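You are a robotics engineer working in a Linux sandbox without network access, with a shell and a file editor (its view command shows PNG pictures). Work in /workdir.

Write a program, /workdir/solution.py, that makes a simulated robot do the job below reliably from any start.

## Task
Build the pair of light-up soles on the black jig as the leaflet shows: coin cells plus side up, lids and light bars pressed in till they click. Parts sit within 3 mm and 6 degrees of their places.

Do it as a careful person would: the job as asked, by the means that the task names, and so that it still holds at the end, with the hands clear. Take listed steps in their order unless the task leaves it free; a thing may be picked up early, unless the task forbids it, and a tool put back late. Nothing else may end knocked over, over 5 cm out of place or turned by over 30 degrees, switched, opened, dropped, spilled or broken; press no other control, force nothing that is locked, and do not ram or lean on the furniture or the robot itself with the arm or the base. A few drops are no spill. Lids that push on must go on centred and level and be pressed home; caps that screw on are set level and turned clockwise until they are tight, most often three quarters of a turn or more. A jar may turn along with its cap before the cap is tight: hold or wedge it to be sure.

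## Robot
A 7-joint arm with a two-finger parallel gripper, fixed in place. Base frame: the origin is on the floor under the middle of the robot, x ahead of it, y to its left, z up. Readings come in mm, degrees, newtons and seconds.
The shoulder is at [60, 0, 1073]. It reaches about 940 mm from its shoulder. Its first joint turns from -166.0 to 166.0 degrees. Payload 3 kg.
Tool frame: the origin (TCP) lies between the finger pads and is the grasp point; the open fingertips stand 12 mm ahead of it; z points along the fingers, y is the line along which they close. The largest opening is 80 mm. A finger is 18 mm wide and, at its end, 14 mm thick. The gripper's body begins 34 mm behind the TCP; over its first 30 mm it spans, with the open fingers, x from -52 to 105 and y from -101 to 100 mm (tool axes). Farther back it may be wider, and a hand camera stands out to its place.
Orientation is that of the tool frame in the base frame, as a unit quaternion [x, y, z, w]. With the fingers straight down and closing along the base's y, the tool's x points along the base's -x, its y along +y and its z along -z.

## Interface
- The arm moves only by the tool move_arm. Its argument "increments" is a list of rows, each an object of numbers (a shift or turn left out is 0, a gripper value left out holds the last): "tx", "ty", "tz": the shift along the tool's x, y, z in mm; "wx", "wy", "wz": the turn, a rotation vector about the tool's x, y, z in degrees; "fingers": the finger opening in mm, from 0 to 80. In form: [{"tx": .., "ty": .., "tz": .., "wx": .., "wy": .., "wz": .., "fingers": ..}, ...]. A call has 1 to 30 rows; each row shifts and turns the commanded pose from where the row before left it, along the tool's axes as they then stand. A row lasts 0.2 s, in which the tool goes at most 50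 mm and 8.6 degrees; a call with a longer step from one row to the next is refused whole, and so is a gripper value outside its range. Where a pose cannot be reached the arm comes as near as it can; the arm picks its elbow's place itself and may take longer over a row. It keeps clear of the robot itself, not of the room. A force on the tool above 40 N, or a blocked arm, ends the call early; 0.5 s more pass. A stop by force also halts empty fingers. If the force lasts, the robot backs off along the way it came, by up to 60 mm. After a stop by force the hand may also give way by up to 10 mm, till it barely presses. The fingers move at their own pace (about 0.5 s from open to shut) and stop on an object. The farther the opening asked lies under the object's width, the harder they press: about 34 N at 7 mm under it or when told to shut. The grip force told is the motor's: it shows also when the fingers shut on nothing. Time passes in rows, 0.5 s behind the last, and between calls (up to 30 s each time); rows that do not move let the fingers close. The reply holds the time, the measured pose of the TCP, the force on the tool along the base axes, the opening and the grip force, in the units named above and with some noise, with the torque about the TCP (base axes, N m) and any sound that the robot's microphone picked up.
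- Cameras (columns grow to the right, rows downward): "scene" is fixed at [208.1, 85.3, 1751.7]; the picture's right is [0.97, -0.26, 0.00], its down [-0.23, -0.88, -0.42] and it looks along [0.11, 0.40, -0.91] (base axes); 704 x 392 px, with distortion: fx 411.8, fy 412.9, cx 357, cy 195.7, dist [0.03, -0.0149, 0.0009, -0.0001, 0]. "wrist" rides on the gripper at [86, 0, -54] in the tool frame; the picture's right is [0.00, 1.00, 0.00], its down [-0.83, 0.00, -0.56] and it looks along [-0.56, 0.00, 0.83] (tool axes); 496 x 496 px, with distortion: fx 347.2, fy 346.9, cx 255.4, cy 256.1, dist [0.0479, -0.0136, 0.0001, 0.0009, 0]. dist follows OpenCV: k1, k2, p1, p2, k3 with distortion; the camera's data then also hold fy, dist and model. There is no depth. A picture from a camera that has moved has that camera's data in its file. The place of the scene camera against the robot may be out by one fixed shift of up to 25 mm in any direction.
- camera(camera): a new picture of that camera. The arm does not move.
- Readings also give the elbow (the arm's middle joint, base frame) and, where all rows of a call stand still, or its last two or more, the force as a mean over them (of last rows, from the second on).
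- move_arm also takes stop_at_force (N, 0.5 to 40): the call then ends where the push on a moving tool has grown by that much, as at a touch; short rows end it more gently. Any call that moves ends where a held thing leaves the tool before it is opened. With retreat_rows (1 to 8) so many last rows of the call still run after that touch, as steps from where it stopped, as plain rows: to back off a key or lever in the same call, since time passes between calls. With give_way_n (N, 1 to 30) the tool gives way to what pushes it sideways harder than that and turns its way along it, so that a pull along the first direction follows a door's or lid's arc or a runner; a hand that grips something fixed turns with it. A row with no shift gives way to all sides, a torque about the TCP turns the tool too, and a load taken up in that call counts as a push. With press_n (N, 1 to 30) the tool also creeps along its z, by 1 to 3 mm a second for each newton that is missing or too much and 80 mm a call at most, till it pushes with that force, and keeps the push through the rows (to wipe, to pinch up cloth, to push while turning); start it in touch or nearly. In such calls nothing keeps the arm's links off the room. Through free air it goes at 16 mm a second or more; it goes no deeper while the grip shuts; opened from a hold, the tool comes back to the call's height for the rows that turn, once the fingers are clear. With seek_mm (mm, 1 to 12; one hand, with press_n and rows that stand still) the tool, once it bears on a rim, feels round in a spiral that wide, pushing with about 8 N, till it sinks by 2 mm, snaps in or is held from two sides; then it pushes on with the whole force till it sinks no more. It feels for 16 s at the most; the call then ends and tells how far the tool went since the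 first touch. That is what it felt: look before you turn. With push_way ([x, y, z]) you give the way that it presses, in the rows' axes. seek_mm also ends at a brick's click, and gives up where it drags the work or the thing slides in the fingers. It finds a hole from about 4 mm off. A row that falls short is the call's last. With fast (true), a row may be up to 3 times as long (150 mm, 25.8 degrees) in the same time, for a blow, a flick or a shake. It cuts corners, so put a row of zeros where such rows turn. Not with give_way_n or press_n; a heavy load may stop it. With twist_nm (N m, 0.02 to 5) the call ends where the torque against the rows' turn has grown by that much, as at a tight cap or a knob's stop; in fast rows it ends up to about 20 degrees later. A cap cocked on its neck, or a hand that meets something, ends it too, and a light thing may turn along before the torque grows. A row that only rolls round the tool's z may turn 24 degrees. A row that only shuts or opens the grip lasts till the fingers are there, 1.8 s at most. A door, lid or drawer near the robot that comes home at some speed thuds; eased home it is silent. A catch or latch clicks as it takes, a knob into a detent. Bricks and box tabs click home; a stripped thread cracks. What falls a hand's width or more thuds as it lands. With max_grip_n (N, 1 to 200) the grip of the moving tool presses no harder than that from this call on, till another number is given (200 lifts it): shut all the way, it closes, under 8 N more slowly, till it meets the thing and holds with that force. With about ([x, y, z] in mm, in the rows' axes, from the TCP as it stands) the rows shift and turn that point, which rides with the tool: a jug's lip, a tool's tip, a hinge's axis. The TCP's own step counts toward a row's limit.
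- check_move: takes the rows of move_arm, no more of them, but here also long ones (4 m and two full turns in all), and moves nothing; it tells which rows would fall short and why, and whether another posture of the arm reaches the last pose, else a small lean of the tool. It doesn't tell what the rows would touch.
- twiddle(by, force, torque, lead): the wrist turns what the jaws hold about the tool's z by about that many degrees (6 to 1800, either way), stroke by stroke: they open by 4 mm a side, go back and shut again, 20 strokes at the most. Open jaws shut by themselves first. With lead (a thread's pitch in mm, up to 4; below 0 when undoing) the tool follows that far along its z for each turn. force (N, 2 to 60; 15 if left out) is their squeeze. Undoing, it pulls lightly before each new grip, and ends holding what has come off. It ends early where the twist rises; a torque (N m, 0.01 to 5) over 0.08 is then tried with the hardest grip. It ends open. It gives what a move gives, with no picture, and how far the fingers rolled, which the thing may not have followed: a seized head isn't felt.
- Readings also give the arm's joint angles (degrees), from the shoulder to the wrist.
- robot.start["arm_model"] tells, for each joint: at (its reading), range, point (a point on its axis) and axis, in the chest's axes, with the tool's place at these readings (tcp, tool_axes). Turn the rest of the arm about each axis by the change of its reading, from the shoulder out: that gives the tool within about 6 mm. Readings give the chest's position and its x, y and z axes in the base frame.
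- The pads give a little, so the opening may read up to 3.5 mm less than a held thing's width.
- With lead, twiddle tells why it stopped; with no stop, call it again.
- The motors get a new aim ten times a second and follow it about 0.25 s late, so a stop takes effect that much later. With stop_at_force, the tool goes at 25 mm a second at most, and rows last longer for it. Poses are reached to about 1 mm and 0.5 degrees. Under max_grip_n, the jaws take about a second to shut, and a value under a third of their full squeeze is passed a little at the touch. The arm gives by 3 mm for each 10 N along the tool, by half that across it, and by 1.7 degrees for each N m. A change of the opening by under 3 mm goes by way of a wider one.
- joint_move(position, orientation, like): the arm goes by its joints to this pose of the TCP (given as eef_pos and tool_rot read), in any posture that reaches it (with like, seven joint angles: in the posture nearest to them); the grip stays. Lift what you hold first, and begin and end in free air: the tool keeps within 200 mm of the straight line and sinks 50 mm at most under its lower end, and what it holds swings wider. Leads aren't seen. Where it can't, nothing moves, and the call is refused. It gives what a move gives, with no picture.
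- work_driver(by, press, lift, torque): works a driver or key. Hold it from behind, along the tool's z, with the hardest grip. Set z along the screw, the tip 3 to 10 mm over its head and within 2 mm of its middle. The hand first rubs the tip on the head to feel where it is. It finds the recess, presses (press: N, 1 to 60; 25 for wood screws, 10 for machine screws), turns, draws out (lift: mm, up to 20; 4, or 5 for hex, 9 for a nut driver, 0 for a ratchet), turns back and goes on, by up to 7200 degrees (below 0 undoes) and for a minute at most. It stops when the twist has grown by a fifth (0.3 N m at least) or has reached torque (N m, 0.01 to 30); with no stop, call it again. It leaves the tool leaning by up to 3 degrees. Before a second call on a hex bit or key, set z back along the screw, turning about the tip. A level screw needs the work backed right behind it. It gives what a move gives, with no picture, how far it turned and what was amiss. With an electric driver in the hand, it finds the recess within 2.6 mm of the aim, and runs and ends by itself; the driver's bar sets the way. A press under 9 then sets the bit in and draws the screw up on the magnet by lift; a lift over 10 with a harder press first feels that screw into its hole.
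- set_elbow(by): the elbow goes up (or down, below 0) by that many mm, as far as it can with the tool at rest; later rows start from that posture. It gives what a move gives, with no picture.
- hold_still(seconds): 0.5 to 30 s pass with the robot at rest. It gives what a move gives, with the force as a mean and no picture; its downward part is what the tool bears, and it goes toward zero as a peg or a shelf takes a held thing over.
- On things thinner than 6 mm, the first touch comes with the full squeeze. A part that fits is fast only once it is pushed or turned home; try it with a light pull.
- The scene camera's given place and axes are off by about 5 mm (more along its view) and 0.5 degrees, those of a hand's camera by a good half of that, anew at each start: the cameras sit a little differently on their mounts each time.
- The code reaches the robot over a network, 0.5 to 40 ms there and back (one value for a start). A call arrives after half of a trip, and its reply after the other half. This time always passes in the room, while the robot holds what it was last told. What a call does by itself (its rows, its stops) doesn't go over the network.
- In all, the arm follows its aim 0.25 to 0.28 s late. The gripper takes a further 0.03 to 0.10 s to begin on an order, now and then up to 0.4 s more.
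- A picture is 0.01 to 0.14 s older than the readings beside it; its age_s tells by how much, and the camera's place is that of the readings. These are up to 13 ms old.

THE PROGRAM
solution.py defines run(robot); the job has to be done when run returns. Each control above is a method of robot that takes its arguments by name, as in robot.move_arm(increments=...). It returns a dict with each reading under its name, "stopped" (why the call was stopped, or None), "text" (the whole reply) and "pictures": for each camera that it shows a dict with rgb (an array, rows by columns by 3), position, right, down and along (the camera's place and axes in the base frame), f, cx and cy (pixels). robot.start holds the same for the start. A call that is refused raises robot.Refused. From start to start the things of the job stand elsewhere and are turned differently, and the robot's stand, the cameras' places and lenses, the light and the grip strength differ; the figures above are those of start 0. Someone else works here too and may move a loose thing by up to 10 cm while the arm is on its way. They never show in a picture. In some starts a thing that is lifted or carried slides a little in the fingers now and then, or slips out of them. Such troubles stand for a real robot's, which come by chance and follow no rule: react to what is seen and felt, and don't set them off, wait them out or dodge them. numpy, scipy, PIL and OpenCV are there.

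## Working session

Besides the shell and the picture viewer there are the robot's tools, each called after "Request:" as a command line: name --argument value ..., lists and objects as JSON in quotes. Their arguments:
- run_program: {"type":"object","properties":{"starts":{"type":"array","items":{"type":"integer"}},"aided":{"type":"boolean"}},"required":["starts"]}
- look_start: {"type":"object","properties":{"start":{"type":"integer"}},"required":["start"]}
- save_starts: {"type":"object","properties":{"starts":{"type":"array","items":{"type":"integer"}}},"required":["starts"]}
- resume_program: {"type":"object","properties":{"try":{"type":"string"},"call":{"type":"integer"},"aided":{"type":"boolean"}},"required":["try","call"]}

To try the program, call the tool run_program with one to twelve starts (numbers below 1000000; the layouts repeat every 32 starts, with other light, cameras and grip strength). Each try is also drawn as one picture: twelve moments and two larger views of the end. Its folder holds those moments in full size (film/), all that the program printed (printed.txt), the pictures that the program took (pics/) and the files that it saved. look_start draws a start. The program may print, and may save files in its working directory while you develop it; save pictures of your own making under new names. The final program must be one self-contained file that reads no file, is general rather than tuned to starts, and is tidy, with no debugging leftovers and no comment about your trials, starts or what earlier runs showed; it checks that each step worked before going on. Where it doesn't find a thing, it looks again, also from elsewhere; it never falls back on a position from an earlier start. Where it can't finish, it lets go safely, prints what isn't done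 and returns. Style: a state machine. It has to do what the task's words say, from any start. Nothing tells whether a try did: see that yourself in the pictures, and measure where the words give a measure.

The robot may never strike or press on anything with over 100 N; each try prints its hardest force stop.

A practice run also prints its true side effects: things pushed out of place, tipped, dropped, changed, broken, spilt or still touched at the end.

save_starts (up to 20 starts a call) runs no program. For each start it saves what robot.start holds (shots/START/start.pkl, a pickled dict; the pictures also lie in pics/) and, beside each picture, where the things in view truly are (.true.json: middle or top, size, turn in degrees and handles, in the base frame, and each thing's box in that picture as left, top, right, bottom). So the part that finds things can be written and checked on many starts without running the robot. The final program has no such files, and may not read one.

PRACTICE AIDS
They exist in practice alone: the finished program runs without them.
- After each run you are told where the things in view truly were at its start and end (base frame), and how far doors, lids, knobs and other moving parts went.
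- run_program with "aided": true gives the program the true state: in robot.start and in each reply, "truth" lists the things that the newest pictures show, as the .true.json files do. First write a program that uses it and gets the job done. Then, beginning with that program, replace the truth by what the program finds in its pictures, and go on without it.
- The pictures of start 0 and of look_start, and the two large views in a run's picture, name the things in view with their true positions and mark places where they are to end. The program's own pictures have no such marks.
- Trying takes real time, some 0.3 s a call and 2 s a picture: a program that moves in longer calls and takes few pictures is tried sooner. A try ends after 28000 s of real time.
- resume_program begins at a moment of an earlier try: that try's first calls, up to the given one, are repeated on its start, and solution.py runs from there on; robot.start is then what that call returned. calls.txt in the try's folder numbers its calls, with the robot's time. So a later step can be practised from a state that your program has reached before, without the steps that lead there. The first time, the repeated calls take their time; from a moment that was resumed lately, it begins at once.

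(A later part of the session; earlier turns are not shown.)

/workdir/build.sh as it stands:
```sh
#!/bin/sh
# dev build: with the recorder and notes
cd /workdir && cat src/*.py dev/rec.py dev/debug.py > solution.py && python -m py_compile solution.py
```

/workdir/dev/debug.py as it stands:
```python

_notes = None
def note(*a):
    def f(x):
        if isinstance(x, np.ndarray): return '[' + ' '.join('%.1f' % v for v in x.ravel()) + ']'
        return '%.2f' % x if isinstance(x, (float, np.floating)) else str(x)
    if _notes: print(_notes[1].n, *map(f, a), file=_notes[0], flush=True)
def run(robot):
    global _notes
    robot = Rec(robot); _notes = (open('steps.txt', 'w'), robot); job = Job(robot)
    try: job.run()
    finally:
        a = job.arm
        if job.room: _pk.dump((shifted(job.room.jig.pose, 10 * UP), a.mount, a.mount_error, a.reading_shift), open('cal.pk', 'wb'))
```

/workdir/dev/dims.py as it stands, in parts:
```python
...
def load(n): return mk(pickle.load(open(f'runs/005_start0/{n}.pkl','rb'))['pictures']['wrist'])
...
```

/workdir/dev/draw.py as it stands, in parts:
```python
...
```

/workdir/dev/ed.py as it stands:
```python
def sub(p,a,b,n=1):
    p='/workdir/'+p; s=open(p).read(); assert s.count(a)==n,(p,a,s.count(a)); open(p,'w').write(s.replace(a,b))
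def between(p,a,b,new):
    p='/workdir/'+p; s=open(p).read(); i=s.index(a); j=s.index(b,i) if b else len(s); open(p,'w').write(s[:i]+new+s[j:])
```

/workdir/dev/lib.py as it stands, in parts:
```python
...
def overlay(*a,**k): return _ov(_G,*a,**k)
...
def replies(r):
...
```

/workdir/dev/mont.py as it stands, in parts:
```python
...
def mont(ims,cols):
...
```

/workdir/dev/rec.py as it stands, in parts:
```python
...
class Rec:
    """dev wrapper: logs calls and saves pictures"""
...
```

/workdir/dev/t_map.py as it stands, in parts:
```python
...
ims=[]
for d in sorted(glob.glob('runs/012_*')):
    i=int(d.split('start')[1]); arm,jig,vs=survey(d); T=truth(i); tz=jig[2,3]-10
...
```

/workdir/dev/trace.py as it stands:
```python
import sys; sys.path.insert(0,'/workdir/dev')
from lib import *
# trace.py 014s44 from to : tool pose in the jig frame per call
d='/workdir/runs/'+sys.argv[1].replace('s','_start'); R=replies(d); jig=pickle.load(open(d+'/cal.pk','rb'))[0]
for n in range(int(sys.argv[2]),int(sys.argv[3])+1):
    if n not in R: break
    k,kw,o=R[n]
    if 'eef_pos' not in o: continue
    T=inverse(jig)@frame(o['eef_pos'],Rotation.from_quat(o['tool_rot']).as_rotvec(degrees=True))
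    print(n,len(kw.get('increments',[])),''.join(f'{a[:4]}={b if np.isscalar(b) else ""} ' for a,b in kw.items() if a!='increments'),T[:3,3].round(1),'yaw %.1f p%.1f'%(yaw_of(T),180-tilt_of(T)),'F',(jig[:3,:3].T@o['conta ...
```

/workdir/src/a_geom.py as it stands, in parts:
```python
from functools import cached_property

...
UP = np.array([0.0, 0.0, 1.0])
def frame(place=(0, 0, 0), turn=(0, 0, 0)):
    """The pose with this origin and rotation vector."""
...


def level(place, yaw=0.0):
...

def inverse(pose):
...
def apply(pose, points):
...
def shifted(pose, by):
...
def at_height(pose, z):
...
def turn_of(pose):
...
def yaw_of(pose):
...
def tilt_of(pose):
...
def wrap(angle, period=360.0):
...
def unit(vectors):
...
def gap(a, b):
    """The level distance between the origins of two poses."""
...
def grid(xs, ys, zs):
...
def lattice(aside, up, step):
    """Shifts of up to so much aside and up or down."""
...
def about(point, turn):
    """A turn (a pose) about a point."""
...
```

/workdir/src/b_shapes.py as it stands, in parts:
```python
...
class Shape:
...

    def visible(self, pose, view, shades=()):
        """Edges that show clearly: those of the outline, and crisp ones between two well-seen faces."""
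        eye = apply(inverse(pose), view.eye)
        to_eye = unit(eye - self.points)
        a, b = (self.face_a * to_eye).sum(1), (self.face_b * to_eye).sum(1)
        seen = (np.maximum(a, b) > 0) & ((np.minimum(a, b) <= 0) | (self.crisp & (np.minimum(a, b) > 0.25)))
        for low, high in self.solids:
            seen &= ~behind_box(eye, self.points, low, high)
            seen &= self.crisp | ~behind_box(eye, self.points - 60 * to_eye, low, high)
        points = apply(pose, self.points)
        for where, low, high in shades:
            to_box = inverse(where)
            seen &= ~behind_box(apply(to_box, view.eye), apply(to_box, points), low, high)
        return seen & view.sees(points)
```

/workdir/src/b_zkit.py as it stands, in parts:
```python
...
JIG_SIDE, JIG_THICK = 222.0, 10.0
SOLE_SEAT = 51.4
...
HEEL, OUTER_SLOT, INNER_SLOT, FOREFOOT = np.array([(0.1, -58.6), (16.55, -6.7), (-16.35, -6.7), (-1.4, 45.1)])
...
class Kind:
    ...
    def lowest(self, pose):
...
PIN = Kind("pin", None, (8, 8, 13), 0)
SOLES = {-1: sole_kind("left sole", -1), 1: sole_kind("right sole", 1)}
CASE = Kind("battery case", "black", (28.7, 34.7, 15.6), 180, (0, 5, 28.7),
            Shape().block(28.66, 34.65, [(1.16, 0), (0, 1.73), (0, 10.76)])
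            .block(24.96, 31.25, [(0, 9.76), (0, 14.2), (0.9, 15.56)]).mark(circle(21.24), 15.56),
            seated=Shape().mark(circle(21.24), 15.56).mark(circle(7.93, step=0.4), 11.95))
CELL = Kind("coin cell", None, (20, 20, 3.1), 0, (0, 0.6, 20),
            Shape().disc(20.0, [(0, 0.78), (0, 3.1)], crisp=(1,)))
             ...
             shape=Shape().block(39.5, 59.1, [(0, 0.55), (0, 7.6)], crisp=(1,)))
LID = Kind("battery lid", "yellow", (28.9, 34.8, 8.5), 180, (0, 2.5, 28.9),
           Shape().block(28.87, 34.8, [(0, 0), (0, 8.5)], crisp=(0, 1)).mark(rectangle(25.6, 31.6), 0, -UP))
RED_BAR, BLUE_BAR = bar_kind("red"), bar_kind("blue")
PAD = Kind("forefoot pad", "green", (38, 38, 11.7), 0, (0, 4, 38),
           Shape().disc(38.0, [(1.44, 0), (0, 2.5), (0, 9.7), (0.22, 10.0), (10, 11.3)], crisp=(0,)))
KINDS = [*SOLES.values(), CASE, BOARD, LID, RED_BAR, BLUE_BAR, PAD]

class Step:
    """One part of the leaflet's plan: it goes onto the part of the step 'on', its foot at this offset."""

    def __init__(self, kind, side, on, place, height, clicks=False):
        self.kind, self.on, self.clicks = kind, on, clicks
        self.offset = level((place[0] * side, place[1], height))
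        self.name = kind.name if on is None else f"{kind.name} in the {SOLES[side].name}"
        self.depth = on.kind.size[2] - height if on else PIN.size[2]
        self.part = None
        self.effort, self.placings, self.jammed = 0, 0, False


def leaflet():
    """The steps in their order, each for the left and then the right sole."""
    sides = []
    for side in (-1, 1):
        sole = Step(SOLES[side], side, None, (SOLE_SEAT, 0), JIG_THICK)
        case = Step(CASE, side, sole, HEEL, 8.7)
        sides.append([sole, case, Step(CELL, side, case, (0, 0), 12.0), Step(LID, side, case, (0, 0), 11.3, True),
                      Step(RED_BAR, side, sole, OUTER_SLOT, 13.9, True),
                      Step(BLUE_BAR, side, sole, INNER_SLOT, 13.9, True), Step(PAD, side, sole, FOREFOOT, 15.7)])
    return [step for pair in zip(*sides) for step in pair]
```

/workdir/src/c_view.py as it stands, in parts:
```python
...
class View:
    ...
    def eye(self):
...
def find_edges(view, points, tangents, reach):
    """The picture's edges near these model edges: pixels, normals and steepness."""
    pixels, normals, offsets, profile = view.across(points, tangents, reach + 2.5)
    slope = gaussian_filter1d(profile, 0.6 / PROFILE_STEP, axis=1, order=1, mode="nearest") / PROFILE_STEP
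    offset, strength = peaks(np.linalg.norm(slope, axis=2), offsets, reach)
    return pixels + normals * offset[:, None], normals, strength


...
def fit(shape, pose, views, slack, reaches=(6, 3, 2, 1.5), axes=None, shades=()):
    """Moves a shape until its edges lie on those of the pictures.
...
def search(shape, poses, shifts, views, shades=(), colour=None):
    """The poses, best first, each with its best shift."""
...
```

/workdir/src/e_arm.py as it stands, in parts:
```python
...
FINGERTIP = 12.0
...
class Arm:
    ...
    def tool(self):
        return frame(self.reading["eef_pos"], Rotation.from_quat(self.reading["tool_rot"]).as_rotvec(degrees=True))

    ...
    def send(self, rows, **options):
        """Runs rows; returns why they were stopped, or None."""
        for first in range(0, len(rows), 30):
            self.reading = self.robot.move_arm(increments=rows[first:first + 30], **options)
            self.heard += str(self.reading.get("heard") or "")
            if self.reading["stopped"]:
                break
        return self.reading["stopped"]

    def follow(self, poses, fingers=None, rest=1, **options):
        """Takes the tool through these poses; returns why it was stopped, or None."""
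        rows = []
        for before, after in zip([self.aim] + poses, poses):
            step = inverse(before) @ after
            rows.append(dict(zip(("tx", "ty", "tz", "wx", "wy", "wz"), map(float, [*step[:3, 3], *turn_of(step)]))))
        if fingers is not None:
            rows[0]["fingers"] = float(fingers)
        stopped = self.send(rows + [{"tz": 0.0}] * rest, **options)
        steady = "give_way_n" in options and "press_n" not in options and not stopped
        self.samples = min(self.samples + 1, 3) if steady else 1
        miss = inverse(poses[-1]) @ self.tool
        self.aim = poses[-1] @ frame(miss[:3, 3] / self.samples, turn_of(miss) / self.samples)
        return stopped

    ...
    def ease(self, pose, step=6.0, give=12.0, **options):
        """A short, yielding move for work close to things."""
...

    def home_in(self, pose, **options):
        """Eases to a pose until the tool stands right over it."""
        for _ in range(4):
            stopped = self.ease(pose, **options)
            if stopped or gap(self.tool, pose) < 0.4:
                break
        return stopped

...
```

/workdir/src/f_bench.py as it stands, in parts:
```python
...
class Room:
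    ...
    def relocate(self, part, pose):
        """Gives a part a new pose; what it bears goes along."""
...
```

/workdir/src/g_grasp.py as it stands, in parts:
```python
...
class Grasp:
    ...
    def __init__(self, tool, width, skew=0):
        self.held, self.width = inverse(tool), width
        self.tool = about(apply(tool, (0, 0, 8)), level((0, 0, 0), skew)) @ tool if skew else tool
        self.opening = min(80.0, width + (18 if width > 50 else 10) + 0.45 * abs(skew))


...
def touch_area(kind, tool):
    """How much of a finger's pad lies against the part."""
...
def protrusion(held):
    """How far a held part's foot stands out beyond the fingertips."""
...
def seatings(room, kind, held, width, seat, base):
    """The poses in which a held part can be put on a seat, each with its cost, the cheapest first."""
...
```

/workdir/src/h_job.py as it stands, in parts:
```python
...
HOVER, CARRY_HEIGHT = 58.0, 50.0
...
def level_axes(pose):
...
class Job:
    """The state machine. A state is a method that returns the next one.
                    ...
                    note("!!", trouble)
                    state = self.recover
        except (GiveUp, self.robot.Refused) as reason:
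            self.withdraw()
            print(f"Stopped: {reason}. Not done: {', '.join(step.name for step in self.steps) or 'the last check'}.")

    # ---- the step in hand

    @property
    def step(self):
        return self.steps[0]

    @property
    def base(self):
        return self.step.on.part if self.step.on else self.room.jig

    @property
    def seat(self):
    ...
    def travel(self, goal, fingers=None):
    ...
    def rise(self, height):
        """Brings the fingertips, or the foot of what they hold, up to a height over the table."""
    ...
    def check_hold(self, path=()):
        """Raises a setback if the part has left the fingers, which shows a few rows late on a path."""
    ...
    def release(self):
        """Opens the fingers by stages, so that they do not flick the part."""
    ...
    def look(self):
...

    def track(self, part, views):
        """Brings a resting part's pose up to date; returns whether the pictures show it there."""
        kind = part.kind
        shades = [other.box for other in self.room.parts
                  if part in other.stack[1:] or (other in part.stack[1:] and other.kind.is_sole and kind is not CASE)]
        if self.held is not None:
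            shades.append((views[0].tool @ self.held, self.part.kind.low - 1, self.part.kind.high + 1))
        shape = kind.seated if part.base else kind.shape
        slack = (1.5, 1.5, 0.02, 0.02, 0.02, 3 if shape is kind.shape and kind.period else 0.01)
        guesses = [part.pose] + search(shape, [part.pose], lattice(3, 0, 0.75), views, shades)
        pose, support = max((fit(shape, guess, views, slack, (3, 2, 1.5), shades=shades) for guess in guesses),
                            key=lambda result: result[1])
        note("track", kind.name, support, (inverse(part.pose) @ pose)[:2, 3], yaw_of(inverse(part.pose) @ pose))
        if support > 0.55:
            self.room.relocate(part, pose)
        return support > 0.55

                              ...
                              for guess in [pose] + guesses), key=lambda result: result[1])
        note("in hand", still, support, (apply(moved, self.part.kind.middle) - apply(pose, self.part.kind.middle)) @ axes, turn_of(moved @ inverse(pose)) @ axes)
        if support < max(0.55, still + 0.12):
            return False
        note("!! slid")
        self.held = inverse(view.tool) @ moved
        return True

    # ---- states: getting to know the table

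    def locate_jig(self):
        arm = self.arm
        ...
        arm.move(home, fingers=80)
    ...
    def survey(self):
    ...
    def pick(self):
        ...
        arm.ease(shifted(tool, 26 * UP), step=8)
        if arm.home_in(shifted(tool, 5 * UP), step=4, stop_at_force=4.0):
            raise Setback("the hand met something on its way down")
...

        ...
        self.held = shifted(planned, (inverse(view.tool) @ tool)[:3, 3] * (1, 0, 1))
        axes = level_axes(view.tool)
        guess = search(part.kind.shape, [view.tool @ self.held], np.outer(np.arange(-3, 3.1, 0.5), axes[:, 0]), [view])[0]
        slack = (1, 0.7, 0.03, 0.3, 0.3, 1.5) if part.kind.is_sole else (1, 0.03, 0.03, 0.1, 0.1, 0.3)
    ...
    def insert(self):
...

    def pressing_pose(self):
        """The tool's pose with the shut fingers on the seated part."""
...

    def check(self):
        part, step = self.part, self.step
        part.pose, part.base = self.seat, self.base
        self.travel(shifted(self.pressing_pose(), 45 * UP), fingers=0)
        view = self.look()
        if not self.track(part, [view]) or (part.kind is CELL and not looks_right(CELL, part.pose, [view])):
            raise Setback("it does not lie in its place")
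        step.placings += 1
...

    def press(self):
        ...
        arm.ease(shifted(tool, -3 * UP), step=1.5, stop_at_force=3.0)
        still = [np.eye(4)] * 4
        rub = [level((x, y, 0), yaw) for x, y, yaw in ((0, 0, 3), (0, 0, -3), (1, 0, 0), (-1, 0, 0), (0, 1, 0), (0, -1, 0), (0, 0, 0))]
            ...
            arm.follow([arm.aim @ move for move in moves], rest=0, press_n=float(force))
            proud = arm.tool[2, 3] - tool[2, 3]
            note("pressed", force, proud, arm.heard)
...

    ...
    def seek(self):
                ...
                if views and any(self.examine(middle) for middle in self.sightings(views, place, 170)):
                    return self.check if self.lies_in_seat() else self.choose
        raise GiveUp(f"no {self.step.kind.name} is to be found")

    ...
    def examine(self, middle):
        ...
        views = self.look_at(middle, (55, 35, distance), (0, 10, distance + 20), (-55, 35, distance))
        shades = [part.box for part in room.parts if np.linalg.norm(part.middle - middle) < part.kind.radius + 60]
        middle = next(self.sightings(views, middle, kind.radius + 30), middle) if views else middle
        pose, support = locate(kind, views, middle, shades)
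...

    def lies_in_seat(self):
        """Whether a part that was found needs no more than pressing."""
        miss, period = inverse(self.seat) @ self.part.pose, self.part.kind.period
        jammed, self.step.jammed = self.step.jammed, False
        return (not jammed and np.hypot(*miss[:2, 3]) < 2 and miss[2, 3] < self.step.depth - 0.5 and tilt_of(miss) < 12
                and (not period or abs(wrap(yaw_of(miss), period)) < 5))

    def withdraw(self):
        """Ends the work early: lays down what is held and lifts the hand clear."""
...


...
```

View /workdir/pics/a.png

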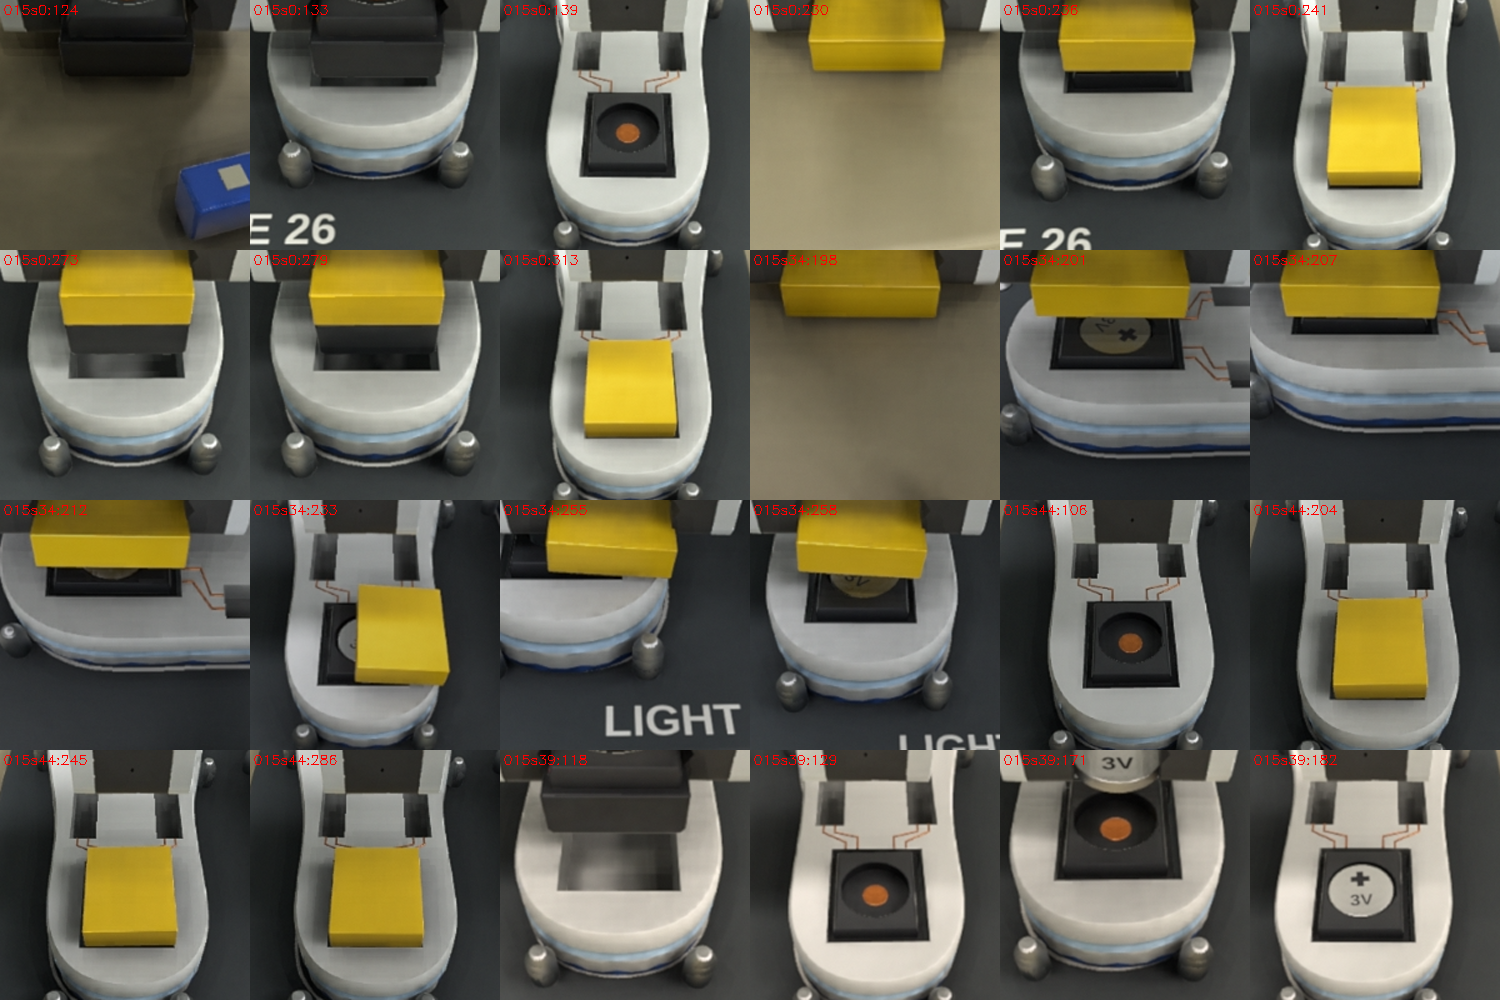

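```bash
cd /workdir
cat > /tmp/t2.py <<'EOF'
import sys; sys.path.insert(0,'dev')
from lib import *
rows=[]
for d in sorted(glob.glob('runs/015_*')):
    R=replies(d); prev=None; cum=None; out=[]
    for n,(k,kw,o) in R.items():
        if k!='move_arm': continue
        T=frame(o['eef_pos'],Rotation.from_quat(o['tool_rot']).as_rotvec(degrees=True))
        if prev is not None and 'give_way_n' in kw and not o['stopped']:
            C=prev.copy()
            for r in kw['increments']: C=C@frame([r.get(a,0) for a in('tx','ty','tz')],[r.get(a,0) for a in('wx','wy','wz')])
            Rz=level((0,0,0),np.degrees(np.arctan2(T[1,3],T[0,3]-60)))[:3,:3]
            c=(C[:3,3]-prev[:3,3])@Rz; m=(T[:3,3]-prev[:3,3])@Rz
            rows.append((int(d.split('start')[1]),n,*c,*m))
        prev=T
A=np.array(rows); np.save('/tmp/A.npy',A)
for s in (0,44):
    for r in A[(A[:,0]==s)&(A[:,1]>125)&(A[:,1]<182)]: print(int(r[0]),int(r[1]),'cmd',r[2:5].round(1),'got',r[5:].round(1))
for s in np.unique(A[:,0]):
  B=A[A[:,0]==s]
  for lo,hi in((0,1.2),(1.2,6),(6,100)):
    m=(abs(B[:,4])>=lo)&(abs(B[:,4])<hi); print(s,lo,hi,m.sum(),'rms',(B[m,5:]-B[m,2:5]).std(0),'gain',(B[m,5:]*B[m,2:5]).sum(0)/(B[m,2:5]**2).sum(0))
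EOF
python /tmp/t2.py
```

```text
0 128 cmd [  0.7  -0.7 -12.9] got [  0.9  -1.1 -13.7]
0 129 cmd [-0.1  0.2 -3.1] got [ 0.3  0.1 -2.7]
0 130 cmd [-0.2  0.1 -0. ] got [-0.5  1.   0. ]
0 131 cmd [ 0.  -0.2 -0. ] got [-0.  -0.1  0.1]
0 132 cmd [ 0.  -0.2 -0. ] got [-0.6 -1.3 -0.2]
0 137 cmd [ 0. -0. 25.] got [-0.5 -0.2 24.1]
0 140 cmd [  0.1  -0.2 -35.3] got [  0.2  -0.9 -34.7]
0 143 cmd [ 0.1  0.4 24.8] got [-0.   0.5 22.4]
0 146 cmd [  0.2  -0.1 -32.8] got [ -0.2  -0.  -33.3]
0 147 cmd [  0.2   0.  -20.7] got [ -0.5  -0.3 -21. ]
0 148 cmd [0.3 0.1 0.2] got [ 1.  -0.   0.1]
0 149 cmd [-0.1  0.1 -4.9] got [-0.4  0.9 -4.5]
0 152 cmd [ 0.  -0.1 33.4] got [-0.1 -0.1 34.1]
0 155 cmd [  0.5  -0.6 -10.4] got [  1.   -0.7 -10.8]
0 156 cmd [-0.2  0.1 -3.3] got [-0.1 -0.2 -2.9]
0 157 cmd [-0.1  0.1 -0.1] got [-0.1  0.   0.1]
0 161 cmd [ 0.  0. 25.] got [-0.9  0.3 23.9]
0 164 cmd [ -0.1   0.1 -35.6] got [ -0.4   0.5 -35.7]
0 167 cmd [-0.5 -0.7 25.1] got [-0.6 -0.9 23.7]
0 170 cmd [ -0.5   1.  -31.2] got [ -0.3   2.  -31.3]
0 171 cmd [ -0.1  -0.5 -20.9] got [ -0.5  -0.4 -21.3]
0 172 cmd [ 0.1 -0.2  0.1] got [0.  0.  0.2]
0 173 cmd [ 0.1 -0.2  0.1] got [ 0.4 -1.8  0.2]
0 174 cmd [-0.1  0.4  0. ] got [-0.3  1.6 -0.2]
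0 175 cmd [ 0.  -0.2 -4.9] got [-0.5 -0.5 -4.7]
0 178 cmd [-0.  -0.  33.7] got [ 0.   0.1 33.1]
0 181 cmd [ 0.8 -1.1 -9.6] got [  0.5  -1.  -10. ]
44 126 cmd [0.2 0.1 0.1] got [ 0.1 -0.   0.2]
44 127 cmd [0.1 0.1 0.1] got [ 0.4 -0.2  0. ]
44 131 cmd [-0. -0. 25.] got [ 0.3  0.1 24.8]
44 134 cmd [ -0.8  -0.6 -35.3] got [ -0.8  -0.9 -35.1]
44 137 cmd [ 0.3  1.4 25.3] got [ 0.5  1.4 22.9]
44 140 cmd [ -0.4  -0.4 -30.1] got [ -0.5  -1.1 -30. ]
44 141 cmd [  0.1   0.3 -21. ] got [  0.3   0.7 -20.8]
44 142 cmd [-0.  -0.  -5.1] got [-0.2 -0.2 -5.7]
44 145 cmd [-0.  -0.1 33.2] got [-0.3  0.4 33.5]
44 148 cmd [ 1.   0.4 -9. ] got [ 1.   0.8 -9. ]
44 149 cmd [ 0.  -0.2 -3.5] got [ 0.1 -0.2 -3.3]
44 153 cmd [ 0. -0. 25.] got [-0.2  0.2 24.5]
44 156 cmd [  1.4  -0.7 -35.9] got [  2.1  -0.9 -36.9]
44 159 cmd [-0.6 -0.3 24.9] got [-0.1 -0.3 22.8]
44 162 cmd [ -2.2   1.1 -31.2] got [ -2.9   1.  -31. ]
44 163 cmd [  0.4   0.1 -21.1] got [  0.9  -0.1 -20.9]
44 164 cmd [-0.1  0.1 -5.1] got [-0.1  0.2 -5.3]
44 167 cmd [ 0.2  0.1 33.5] got [-0.3  0.  33.3]
44 170 cmd [  0.3   0.3 -10.3] got [-0.2  0.2 -9.8]
44 171 cmd [ 0.3  0.  -3.8] got [-0.1 -0.2 -4. ]
44 172 cmd [ 0.2  0.1 -0. ] got [ 0.8  0.7 -1.1]
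44 173 cmd [-0.1 -0.2  0.4] got [-0.1 -0.5  1. ]
44 177 cmd [ 0.  0. 25.] got [ 0.6 -0.3 24.7]
44 180 cmd [  0.1  -0.3 -34.6] got [  0.2  -0.6 -34.5]
0.0 0 1.2 33 rms [0.41 0.59 0.3 ] gain [2.09 2.93 1.68]
0.0 1.2 6 37 rms [0.41 0.31 0.87] gain [0.39 1.44 0.94]
0.0 6 100 113 rms [0.41 0.33 1.87] gain [1.22 1.26 0.98]
34.0 0 1.2 51 rms [0.3  0.47 0.33] gain [1.53 2.39 1.81]
34.0 1.2 6 36 rms [0.38 0.32 0.44] gain [1.86 1.76 1.02]
34.0 6 100 112 rms [0.4  0.39 1.71] gain [1.16 1.32 0.98]
39.0 0 1.2 20 rms [0.27 0.34 0.27] gain [1.   0.94 2.47]
39.0 1.2 6 12 rms [0.39 0.35 0.26] gain [1.79 2.84 0.99]
39.0 6 100 40 rms [0.35 0.4  0.74] gain [1.15 1.14 0.99]
44.0 0 1.2 50 rms [0.44 0.36 0.4 ] gain [2.5  1.56 2.14]
44.0 1.2 6 33 rms [0.39 0.37 0.38] gain [1.91 1.22 1.01]
44.0 6 100 122 rms [0.46 0.37 3.28] gain [1.23 1.04 0.97]
```

```bash
cd /workdir && cat > /tmp/t3.py <<'EOF'
import sys; sys.path.insert(0,'dev')
from lib import *
for d in sorted(glob.glob('runs/015_*'))+sorted(glob.glob('runs/012_*'))[:8]:
    R=replies(d); B=[];S=[]
    for n,(k,kw,o) in R.items():
        if k=='camera' and 'wrist' in o['pictures'] and n%3==0:
            im=o['pictures']['wrist']['rgb'].astype(np.float32)
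            s=np.linalg.norm(gaussian_filter1d(im,0.72,axis=0,order=1),axis=2); s=cv2.dilate(s,np.ones((3,1)))
            sm=cv2.GaussianBlur(im.mean(2),None,2.5); g=cv2.dilate(np.hypot(*np.gradient(sm)),np.ones((7,7)))
            m=g<0.4; B.append(sm[m][::7]); S.append(s[m][::7])
    B=np.hstack(B);S=np.hstack(S)
    print(d[5:],[(lo,np.percentile(S[(B>lo)&(B<hi)],[50,97]).round(1).tolist()) for lo,hi in((0,30),(30,60),(60,110),(110,250)) if ((B>lo)&(B<hi)).sum()>50])
EOF
python /tmp/t3.py; grep -c . src/h_job.py
```

```text
015_start0 [(0, [1.0, 1.9]), (30, [1.0, 1.9]), (60, [1.0, 1.9]), (110, [1.0, 2.0])]
015_start34 [(0, [1.0, 2.0]), (30, [1.0, 1.9]), (60, [1.0, 1.9]), (110, [1.0, 1.9])]
015_start39 [(0, [1.0, 2.2]), (30, [1.0, 2.0]), (60, [1.0, 1.9]), (110, [1.0, 2.0])]
015_start44 [(0, [1.0, 1.9]), (30, [1.0, 1.9]), (60, [1.0, 2.0]), (110, [1.0, 2.0])]
012_start33 [(30, [1.0, 2.0]), (60, [1.0, 2.0]), (110, [1.0, 2.1])]
012_start34 [(0, [1.2, 2.7]), (30, [1.0, 1.8]), (60, [1.0, 1.9]), (110, [1.0, 2.0])]
012_start35 [(30, [1.0, 1.9]), (60, [1.0, 1.9]), (110, [1.0, 2.0])]
012_start36 [(30, [1.0, 1.9]), (60, [1.0, 1.9]), (110, [1.0, 2.0])]
012_start37 [(0, [2.2, 4.4]), (30, [1.0, 1.9]), (60, [1.0, 2.0]), (110, [1.1, 2.1])]
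012_start39 [(30, [1.0, 1.9]), (60, [1.0, 1.9]), (110, [1.0, 2.0])]
012_start40 [(30, [1.0, 1.9]), (60, [1.0, 1.9]), (110, [1.0, 2.0])]
012_start43 [(30, [1.0, 1.8]), (60, [1.0, 1.9]), (110, [1.0, 1.9])]
438
```

```bash
cd /workdir && python - <<'EOF'
import sys; sys.path.insert(0,'dev')
from ed import *
sub('src/c_view.py','''    return pixels + normals * offset[:, None], normals, strength
''','''    shadow_gain = np.sqrt(110 / np.clip(profile.mean((1, 2)), 28, 110))
    return pixels + normals * offset[:, None], normals, strength * shadow_gain
''')
sub('src/b_shapes.py','''    def visible(self''','''    def silhouette(self):
        """The same shape without the edges inside its outline, which the light may wipe out."""
        plain = copy(self)
        plain.crisp = np.zeros_like(self.crisp)
        return plain

    def visible(self''')
sub('src/a_geom.py','from functools','from copy import copy\nfrom functools')
between('src/b_zkit.py','class Step',None,'''class Step:
    """One part of the leaflet's plan: it goes into the part of the step 'on', its foot at this offset.

    depth: how far it sinks from where it may first touch; rim: how deep its foot ends under the fingers' level.
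    """

    def __init__(self, kind, side, on, place, height, clicks=False, depth=None):
        self.kind, self.on, self.clicks = kind, on, clicks
        self.offset = level((place[0] * side, place[1], height))
        self.name = kind.name if on is None else f"{kind.name} in the {SOLES[side].name}"
        self.rim = on.kind.size[2] - height if on else 0.0
        self.depth = depth or self.rim
        self.part = None
        self.effort, self.placings, self.jammed = 0, 0, False


def leaflet():
    """The steps in their order, each for the left and then the right sole."""
    sides = []
    for side in (-1, 1):
        sole = Step(SOLES[side], side, None, (SOLE_SEAT, 0), JIG_THICK, depth=PIN.size[2])
        case = Step(CASE, side, sole, HEEL, 8.7)
        sides.append([sole, case, Step(CELL, side, case, (0, 0), 12.0),
                      Step(LID, side, sole, HEEL, 20.0, clicks=True, depth=4.3),
                      Step(RED_BAR, side, sole, OUTER_SLOT, 13.9, clicks=True),
                      Step(BLUE_BAR, side, sole, INNER_SLOT, 13.9, clicks=True),
                      Step(PAD, side, sole, FOREFOOT, 15.7)])
    return [step for pair in zip(*sides) for step in pair]


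''')
sub('src/b_zkit.py','180, (0, 2.5, 28.9)','180, (0, 3.0, 28.9)')
sub('src/e_arm.py','''        for _ in range(4):
            stopped = self.ease(pose, **options)
            if stopped or gap(self.tool, pose) < 0.4:''','''        for _ in range(7):
            stopped = self.ease(pose, **options)
            if stopped or gap(self.tool, pose) < within:''')
sub('src/e_arm.py','def home_in(self, pose, **options):','def home_in(self, pose, within, **options):')
sub('src/h_job.py','arm.home_in(shifted(tool, 5 * UP), step=4','arm.home_in(shifted(tool, 5 * UP), 0.8, step=4')
between('src/h_job.py','    def track(self','    # ---- states: getting','''    def shades(self, kind, middle):
        """The boxes of the parts that may hide one of this kind at this point."""
        return [(part.pose, part.kind.low, part.kind.high - UP * (part.kind is CASE)) for part in self.room.parts
                if 1 < np.linalg.norm(part.middle - middle) < part.kind.radius + kind.radius + 30]

    def track(self, part, views):
        """Brings a resting part's pose up to date; returns whether the pictures show it there."""
        kind = part.kind
        shape = kind.seated if part.base else kind.shape
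        shades = self.shades(kind, part.middle) if shape is kind.shape else []
        if self.held is not None:
            shades.append((views[0].tool @ self.held, self.part.kind.low - 1, self.part.kind.high + 1))
        slack = (1.5, 1.5, 0.02, 0.02, 0.02, 3 if shape is kind.shape and kind.period else 0.01)
        guesses = [part.pose] + search(shape, [part.pose], lattice(3, 0, 0.75), views, shades)
        pose, support = max((fit(shape, guess, views, slack, (3, 2, 1.5), shades=shades) for guess in guesses),
                            key=lambda result: result[1])
        note("track", kind, pose, support, (inverse(part.pose) @ pose)[:2, 3], yaw_of(inverse(part.pose) @ pose))
        if support > 0.55:
            self.room.relocate(part, pose)
        return support > 0.55

    def track_sole(self, view):
        """Follows the sole being worked on, which has some play between the jig's pins."""
        for part in self.base.stack:
            if part.kind.is_sole and unit(view.eye - self.seat[:3, 3])[2] > 0.5:
                self.track(part, [view])

    def has_slid(self, view):
        """Brings the held part's pose up to date; returns whether it has moved in the fingers."""
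        kind, pose, axes = self.part.kind, view.tool @ self.held, level_axes(view.tool)
        outline = kind.shape if kind.is_sole else kind.shape.silhouette()
        still = fit(outline, pose, [view], (0.05, 0.05, 0.05, 0.2, 0.2, 0.2), (2, 1.5), axes)[1]
        note("in hand", kind, pose, still)
        if still > 0.6:
            return False
        pivot = apply(view.tool, (0, 0, FINGERTIP - 3))
        swung = [about(pivot, frame(turn=angle * view.tool[:3, 1])) @ pose for angle in range(-44, 45, 4)]
        guesses = search(kind.shape, swung, grid((0,), (0,), np.arange(-11, 1.1, 0.5)), [view])[:4]
        fits = [fit(kind.shape, guess, [view], (0.05, 0.05, 2, 0.5, 4, 0.5), (3, 2, 1.5), axes)[0] for guess in guesses]
        moved, support = max((fit(outline, guess, [view], np.full(6, 0.01), (1.5,)) for guess in fits),
                             key=lambda result: result[1] * (touch_area(kind, inverse(result[0]) @ view.tool) > 0))
        note("maybe slid", kind, moved, support, (apply(moved, self.part.kind.middle) - apply(pose, self.part.kind.middle)) @ axes, turn_of(moved @ inverse(pose)) @ axes)
        if support < max(0.7, still + 0.25):
            return False
        note("!! slid")
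        self.held = inverse(view.tool) @ moved
        return True

''')
between('src/h_job.py','''        axes = level_axes(view.tool)
        guess = search(''','    def pressing_pose','''        pose, axes = view.tool @ self.held, level_axes(view.tool)
        if self.grasp.skew or tilt_of(part.pose) > 1:
            pose = search(part.kind.shape, [pose], np.outer(np.arange(-3, 3.1, 0.5), axes[:, 0]), [view])[0]
        lean = 2 if tilt_of(part.pose) > 1 else 0.1
        slack = (1, 0.7, 0.03, lean, lean, 1.5) if part.kind.is_sole else (1, 0.03, 0.03, lean, lean, 0.3)
        pose, support = fit(part.kind.shape, pose, [view], slack, (4, 3, 2, 1.5), axes)
        if support > 0.7:
            self.held = inverse(view.tool) @ pose
        note("gripped", part.kind, pose, arm.opening, support, self.held[:3, 3] - planned[:3, 3])
        self.room.parts.remove(part)
        part.base = None
        if self.near_seat(part.pose):
            # It only needs shifting, and a lid that has caught its case must not draw it out.
            self.turn = level((0, 0, 0), round(yaw_of(inverse(self.seat) @ part.pose) / (part.kind.period or 1)) * (part.kind.period or 1))
            self.shunned.pop()
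            return self.insert
        self.rise(max(CARRY_HEIGHT, part.kind.lowest(part.pose) - self.room.table + 15))
        self.check_hold()
        self.shunned.pop()
        return self.carry

    def carry(self):
        ways = seatings(self.room, self.part.kind, self.held, self.grasp.width, self.seat, self.base)
        if not ways:
            return self.set_down
        self.turn = inverse(self.seat) @ ways[0][1]
        self.travel(at_height(ways[0][1], self.room.table + CARRY_HEIGHT) @ inverse(self.held))
        view = self.look()
        if self.has_slid(view):
            return self.carry
        self.track_sole(view)
        return self.insert

    def insert(self):
        """Lowers the part into its place; where it meets a rim, lifts it and tries a little aside."""
        arm, part, step = self.arm, self.part, self.step
        arm.heard = ""
        arm.ease(shifted(self.seated_tool, (step.depth + 4) * UP))
        for aside in ((0, 0), (0, 0), (1, 0), (-1, 0), (0, 1), (0, -1), (2.2, 0), (-2.2, 0)):
            self.check_hold()
            view = self.look()
            if self.has_slid(view):
                self.rise(CARRY_HEIGHT)
                return self.carry
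            self.track_sole(view)
            tool = shifted(self.seated_tool, level_axes(view.tool) @ (*aside, 0))
            # The fingertips stop short of a deep pocket's rim, and the part drops the rest of the way.
            foot = protrusion(self.held)
            short = max(step.rim - foot + np.clip(foot / 2, 0.3, 0.7), -2.0 * step.clicks)
            blocked = False
            for height in sorted({step.depth + 1, max(step.rim + 1, 3)}, reverse=True):
                blocked = blocked or arm.home_in(shifted(tool, max(height, short) * UP), 0.35, step=1.5, stop_at_force=3.5)
            blocked = blocked or arm.ease(shifted(tool, short * UP), step=1, give=2.0, stop_at_force=5.0)
            self.check_hold()
            left = arm.tool[2, 3] - tool[2, 3] - max(short, 0)
            note("down", (inverse(self.seat) @ arm.tool @ self.held)[:3, 3], "left", left, bool(blocked), arm.force, arm.heard)
            if arm.heard or left < 1.2:
                self.release()
                arm.ease(shifted(arm.aim, 25 * UP), step=10)
                self.room.parts.append(part)
                return self.check
            note("!! hop")
            arm.ease(shifted(arm.aim, 2.5 * UP))
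        self.rise(CARRY_HEIGHT)
        return self.set_down

    def near_seat(self, pose):
        """Whether a part lies upright at its seat, if not yet all the way in."""
        miss, period = inverse(self.seat) @ pose, self.step.kind.period
        return (np.hypot(*miss[:2, 3]) < 3 and miss[2, 3] < self.step.depth + 1 and tilt_of(miss) < 6
                and (not period or abs(wrap(yaw_of(miss), period)) < 6))

''')
sub('src/h_job.py','''        part.pose, part.base = self.seat, self.base
        self.travel(shifted(self.pressing_pose(), 45 * UP), fingers=0)
        view = self.look()
''','''        part.pose, part.base = self.seat, self.base
        self.travel(shifted(self.pressing_pose(), 45 * UP), fingers=0)
        view = self.look()
        self.track_sole(view)
''')
between('src/h_job.py','''        still = [np.eye(4)] * 4''','''            proud = arm.tool''','''        for force in (12.0, 25.0) if step.clicks else (4.0, 10.0):
            arm.follow([arm.aim] * 4, rest=0, press_n=force)
''')
sub('src/h_job.py','''        shades = [part.box for part in room.parts if np.linalg.norm(part.middle - middle) < part.kind.radius + 60]
''','''        shades = self.shades(kind, middle)
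''')
sub('src/h_job.py','''                    return self.check if self.lies_in_seat() else self.choose
''','''                    jammed, self.step.jammed = self.step.jammed, False
                    return self.check if self.near_seat(self.part.pose) and not jammed else self.choose
''')
between('src/h_job.py','    def lies_in_seat','    def withdraw','')
between('src/f_bench.py','''    @property
    def box''','''    @property
    def stack''','')
open('dev/debug.py','w').write('''
_notes = None
def note(*a):
    def f(x):
        if isinstance(x, Kind): return x.name
        if isinstance(x, np.ndarray): return '[' + ' '.join('%.1f' % v for v in x.ravel()) + ']'
        return '%.2f' % x if isinstance(x, (float, np.floating)) else str(x)
    if not _notes: return
    P = [x for x in a if isinstance(x, np.ndarray) and x.shape == (4, 4)]
    if P: _pk.dump((_notes[1].n, a[0], a[1].name, P[0]), _notes[2]); _notes[2].flush()
    print(_notes[1].n, *[f(x) for x in a if not any(x is p for p in P)], file=_notes[0], flush=True)
def run(robot):
    global _notes
    robot = Rec(robot); _notes = (open('steps.txt', 'w'), robot, open('poses.pk', 'wb')); job = Job(robot)
    try: job.run()
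    finally:
        a = job.arm
        if job.room: _pk.dump((shifted(job.room.jig.pose, 10 * UP), a.mount, a.mount_error, a.reading_shift), open('cal.pk', 'wb'))
''')
open('dev/ov.py','w').write('''import sys; sys.path.insert(0,'/workdir/dev')
from lib import *
# ov.py cols half scale 016s0:n,n ... -> pics/a.png, logged poses drawn over the pictures
BYNAME={k.name:k for k in KINDS+[CELL]}
def poses(d):
    out=[]
    with open(d+'/poses.pk','rb') as f:
        while True:
            try: n,l,k,p=pickle.load(f)
            except Exception: return out
            out.append((n,l,BYNAME[k],p))
if __name__=='__main__':
    cols,half,S=int(sys.argv[1]),int(sys.argv[2]),float(sys.argv[3]); ims=[]
    for a in sys.argv[4:]:
        r,ns=a.split(':'); d='/workdir/runs/'+r.replace('s','_start'); V={v.n:v for v in survey(d)[2]}; P=poses(d)
        for n in map(int,ns.split(',')):
            m=min(m for m,*_ in P if m>=n)
            im=overlay(V[n],[(k.shape,p) for q,l,k,p in sorted(P,key=lambda t:t[2].is_sole) if q==m],half,S,found=False).copy(); cv2.putText(im,f'{r}:{n}',(3,14),0,.45,(0,0,255)); ims.append(im)
    cv2.imwrite('/workdir/pics/a.png',mont(ims,cols))
''')
EOF
grep -n "seatings" -A12 src/g_grasp.py | head -16; ./build.sh
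```

```text
79:def seatings(room, kind, held, width, seat, base):
80-    """The poses in which a held part can be put on a seat, each with its cost, the cheapest first."""
81-    if held[2, 2] > -0.5 or protrusion(held) < -1.2:
82-        return []
83-    turns = range(0, 360, kind.period) if kind.period else np.array([90, 270]) - yaw_of(inverse(held))
84-    found = []
85-    for turn in turns:
86-        pose = seat @ level((0, 0, 0), turn)
87-        tool = pose @ inverse(held)
88-        if room.arm.reaches(tool) and room.clearance([tool], width + RELEASE, base.stack, working=True) > 1:
89-            found.append((abs(room.arm.twist(tool) - EASY_TWIST) / 25, pose))
90-    return sorted(found, key=lambda pair: pair[0])
91-
--
157:            ends = seatings(room, kind, grasp.held, grasp.width, seat, base)
158-            cost += ends[0][0] if ends else 60 + 150 * laying(kind, grasp.held, grasp.width)[0]
```

```bash
cd /workdir && python - <<'EOF'
import sys; sys.path.insert(0,'dev')
from ed import *
sub('src/g_grasp.py',"self.held, self.width = inverse(tool), width","self.held, self.width, self.skew = inverse(tool), width, skew")
EOF
./build.sh; cat > dev/sum.sh <<'EOF'
#!/bin/sh
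# short account of each try of a run: troubles and the largest final offset
for d in /workdir/runs/$1_*; do echo "${d##*start}: $(awk '/ == /{s=$3" "$4; if($0~/in the left/)s=s"L"; if($0~/in the right/)s=s"R"} / !! /{if(s!=l)printf "[%s] ",s; l=s; $2=""; printf "%s; ",substr($0,1,28)} / final /{t=$0; sub(/.*\[/,"",t); sub(/\]/,"",t); split(t,a," "); h=sqrt(a[1]^2+a[2]^2); if(h>m)m=h} END{printf "max %.1f",m}' $d/steps.txt)"; done
EOF
chmod +x dev/sum.sh
```

```text
(no output)
```

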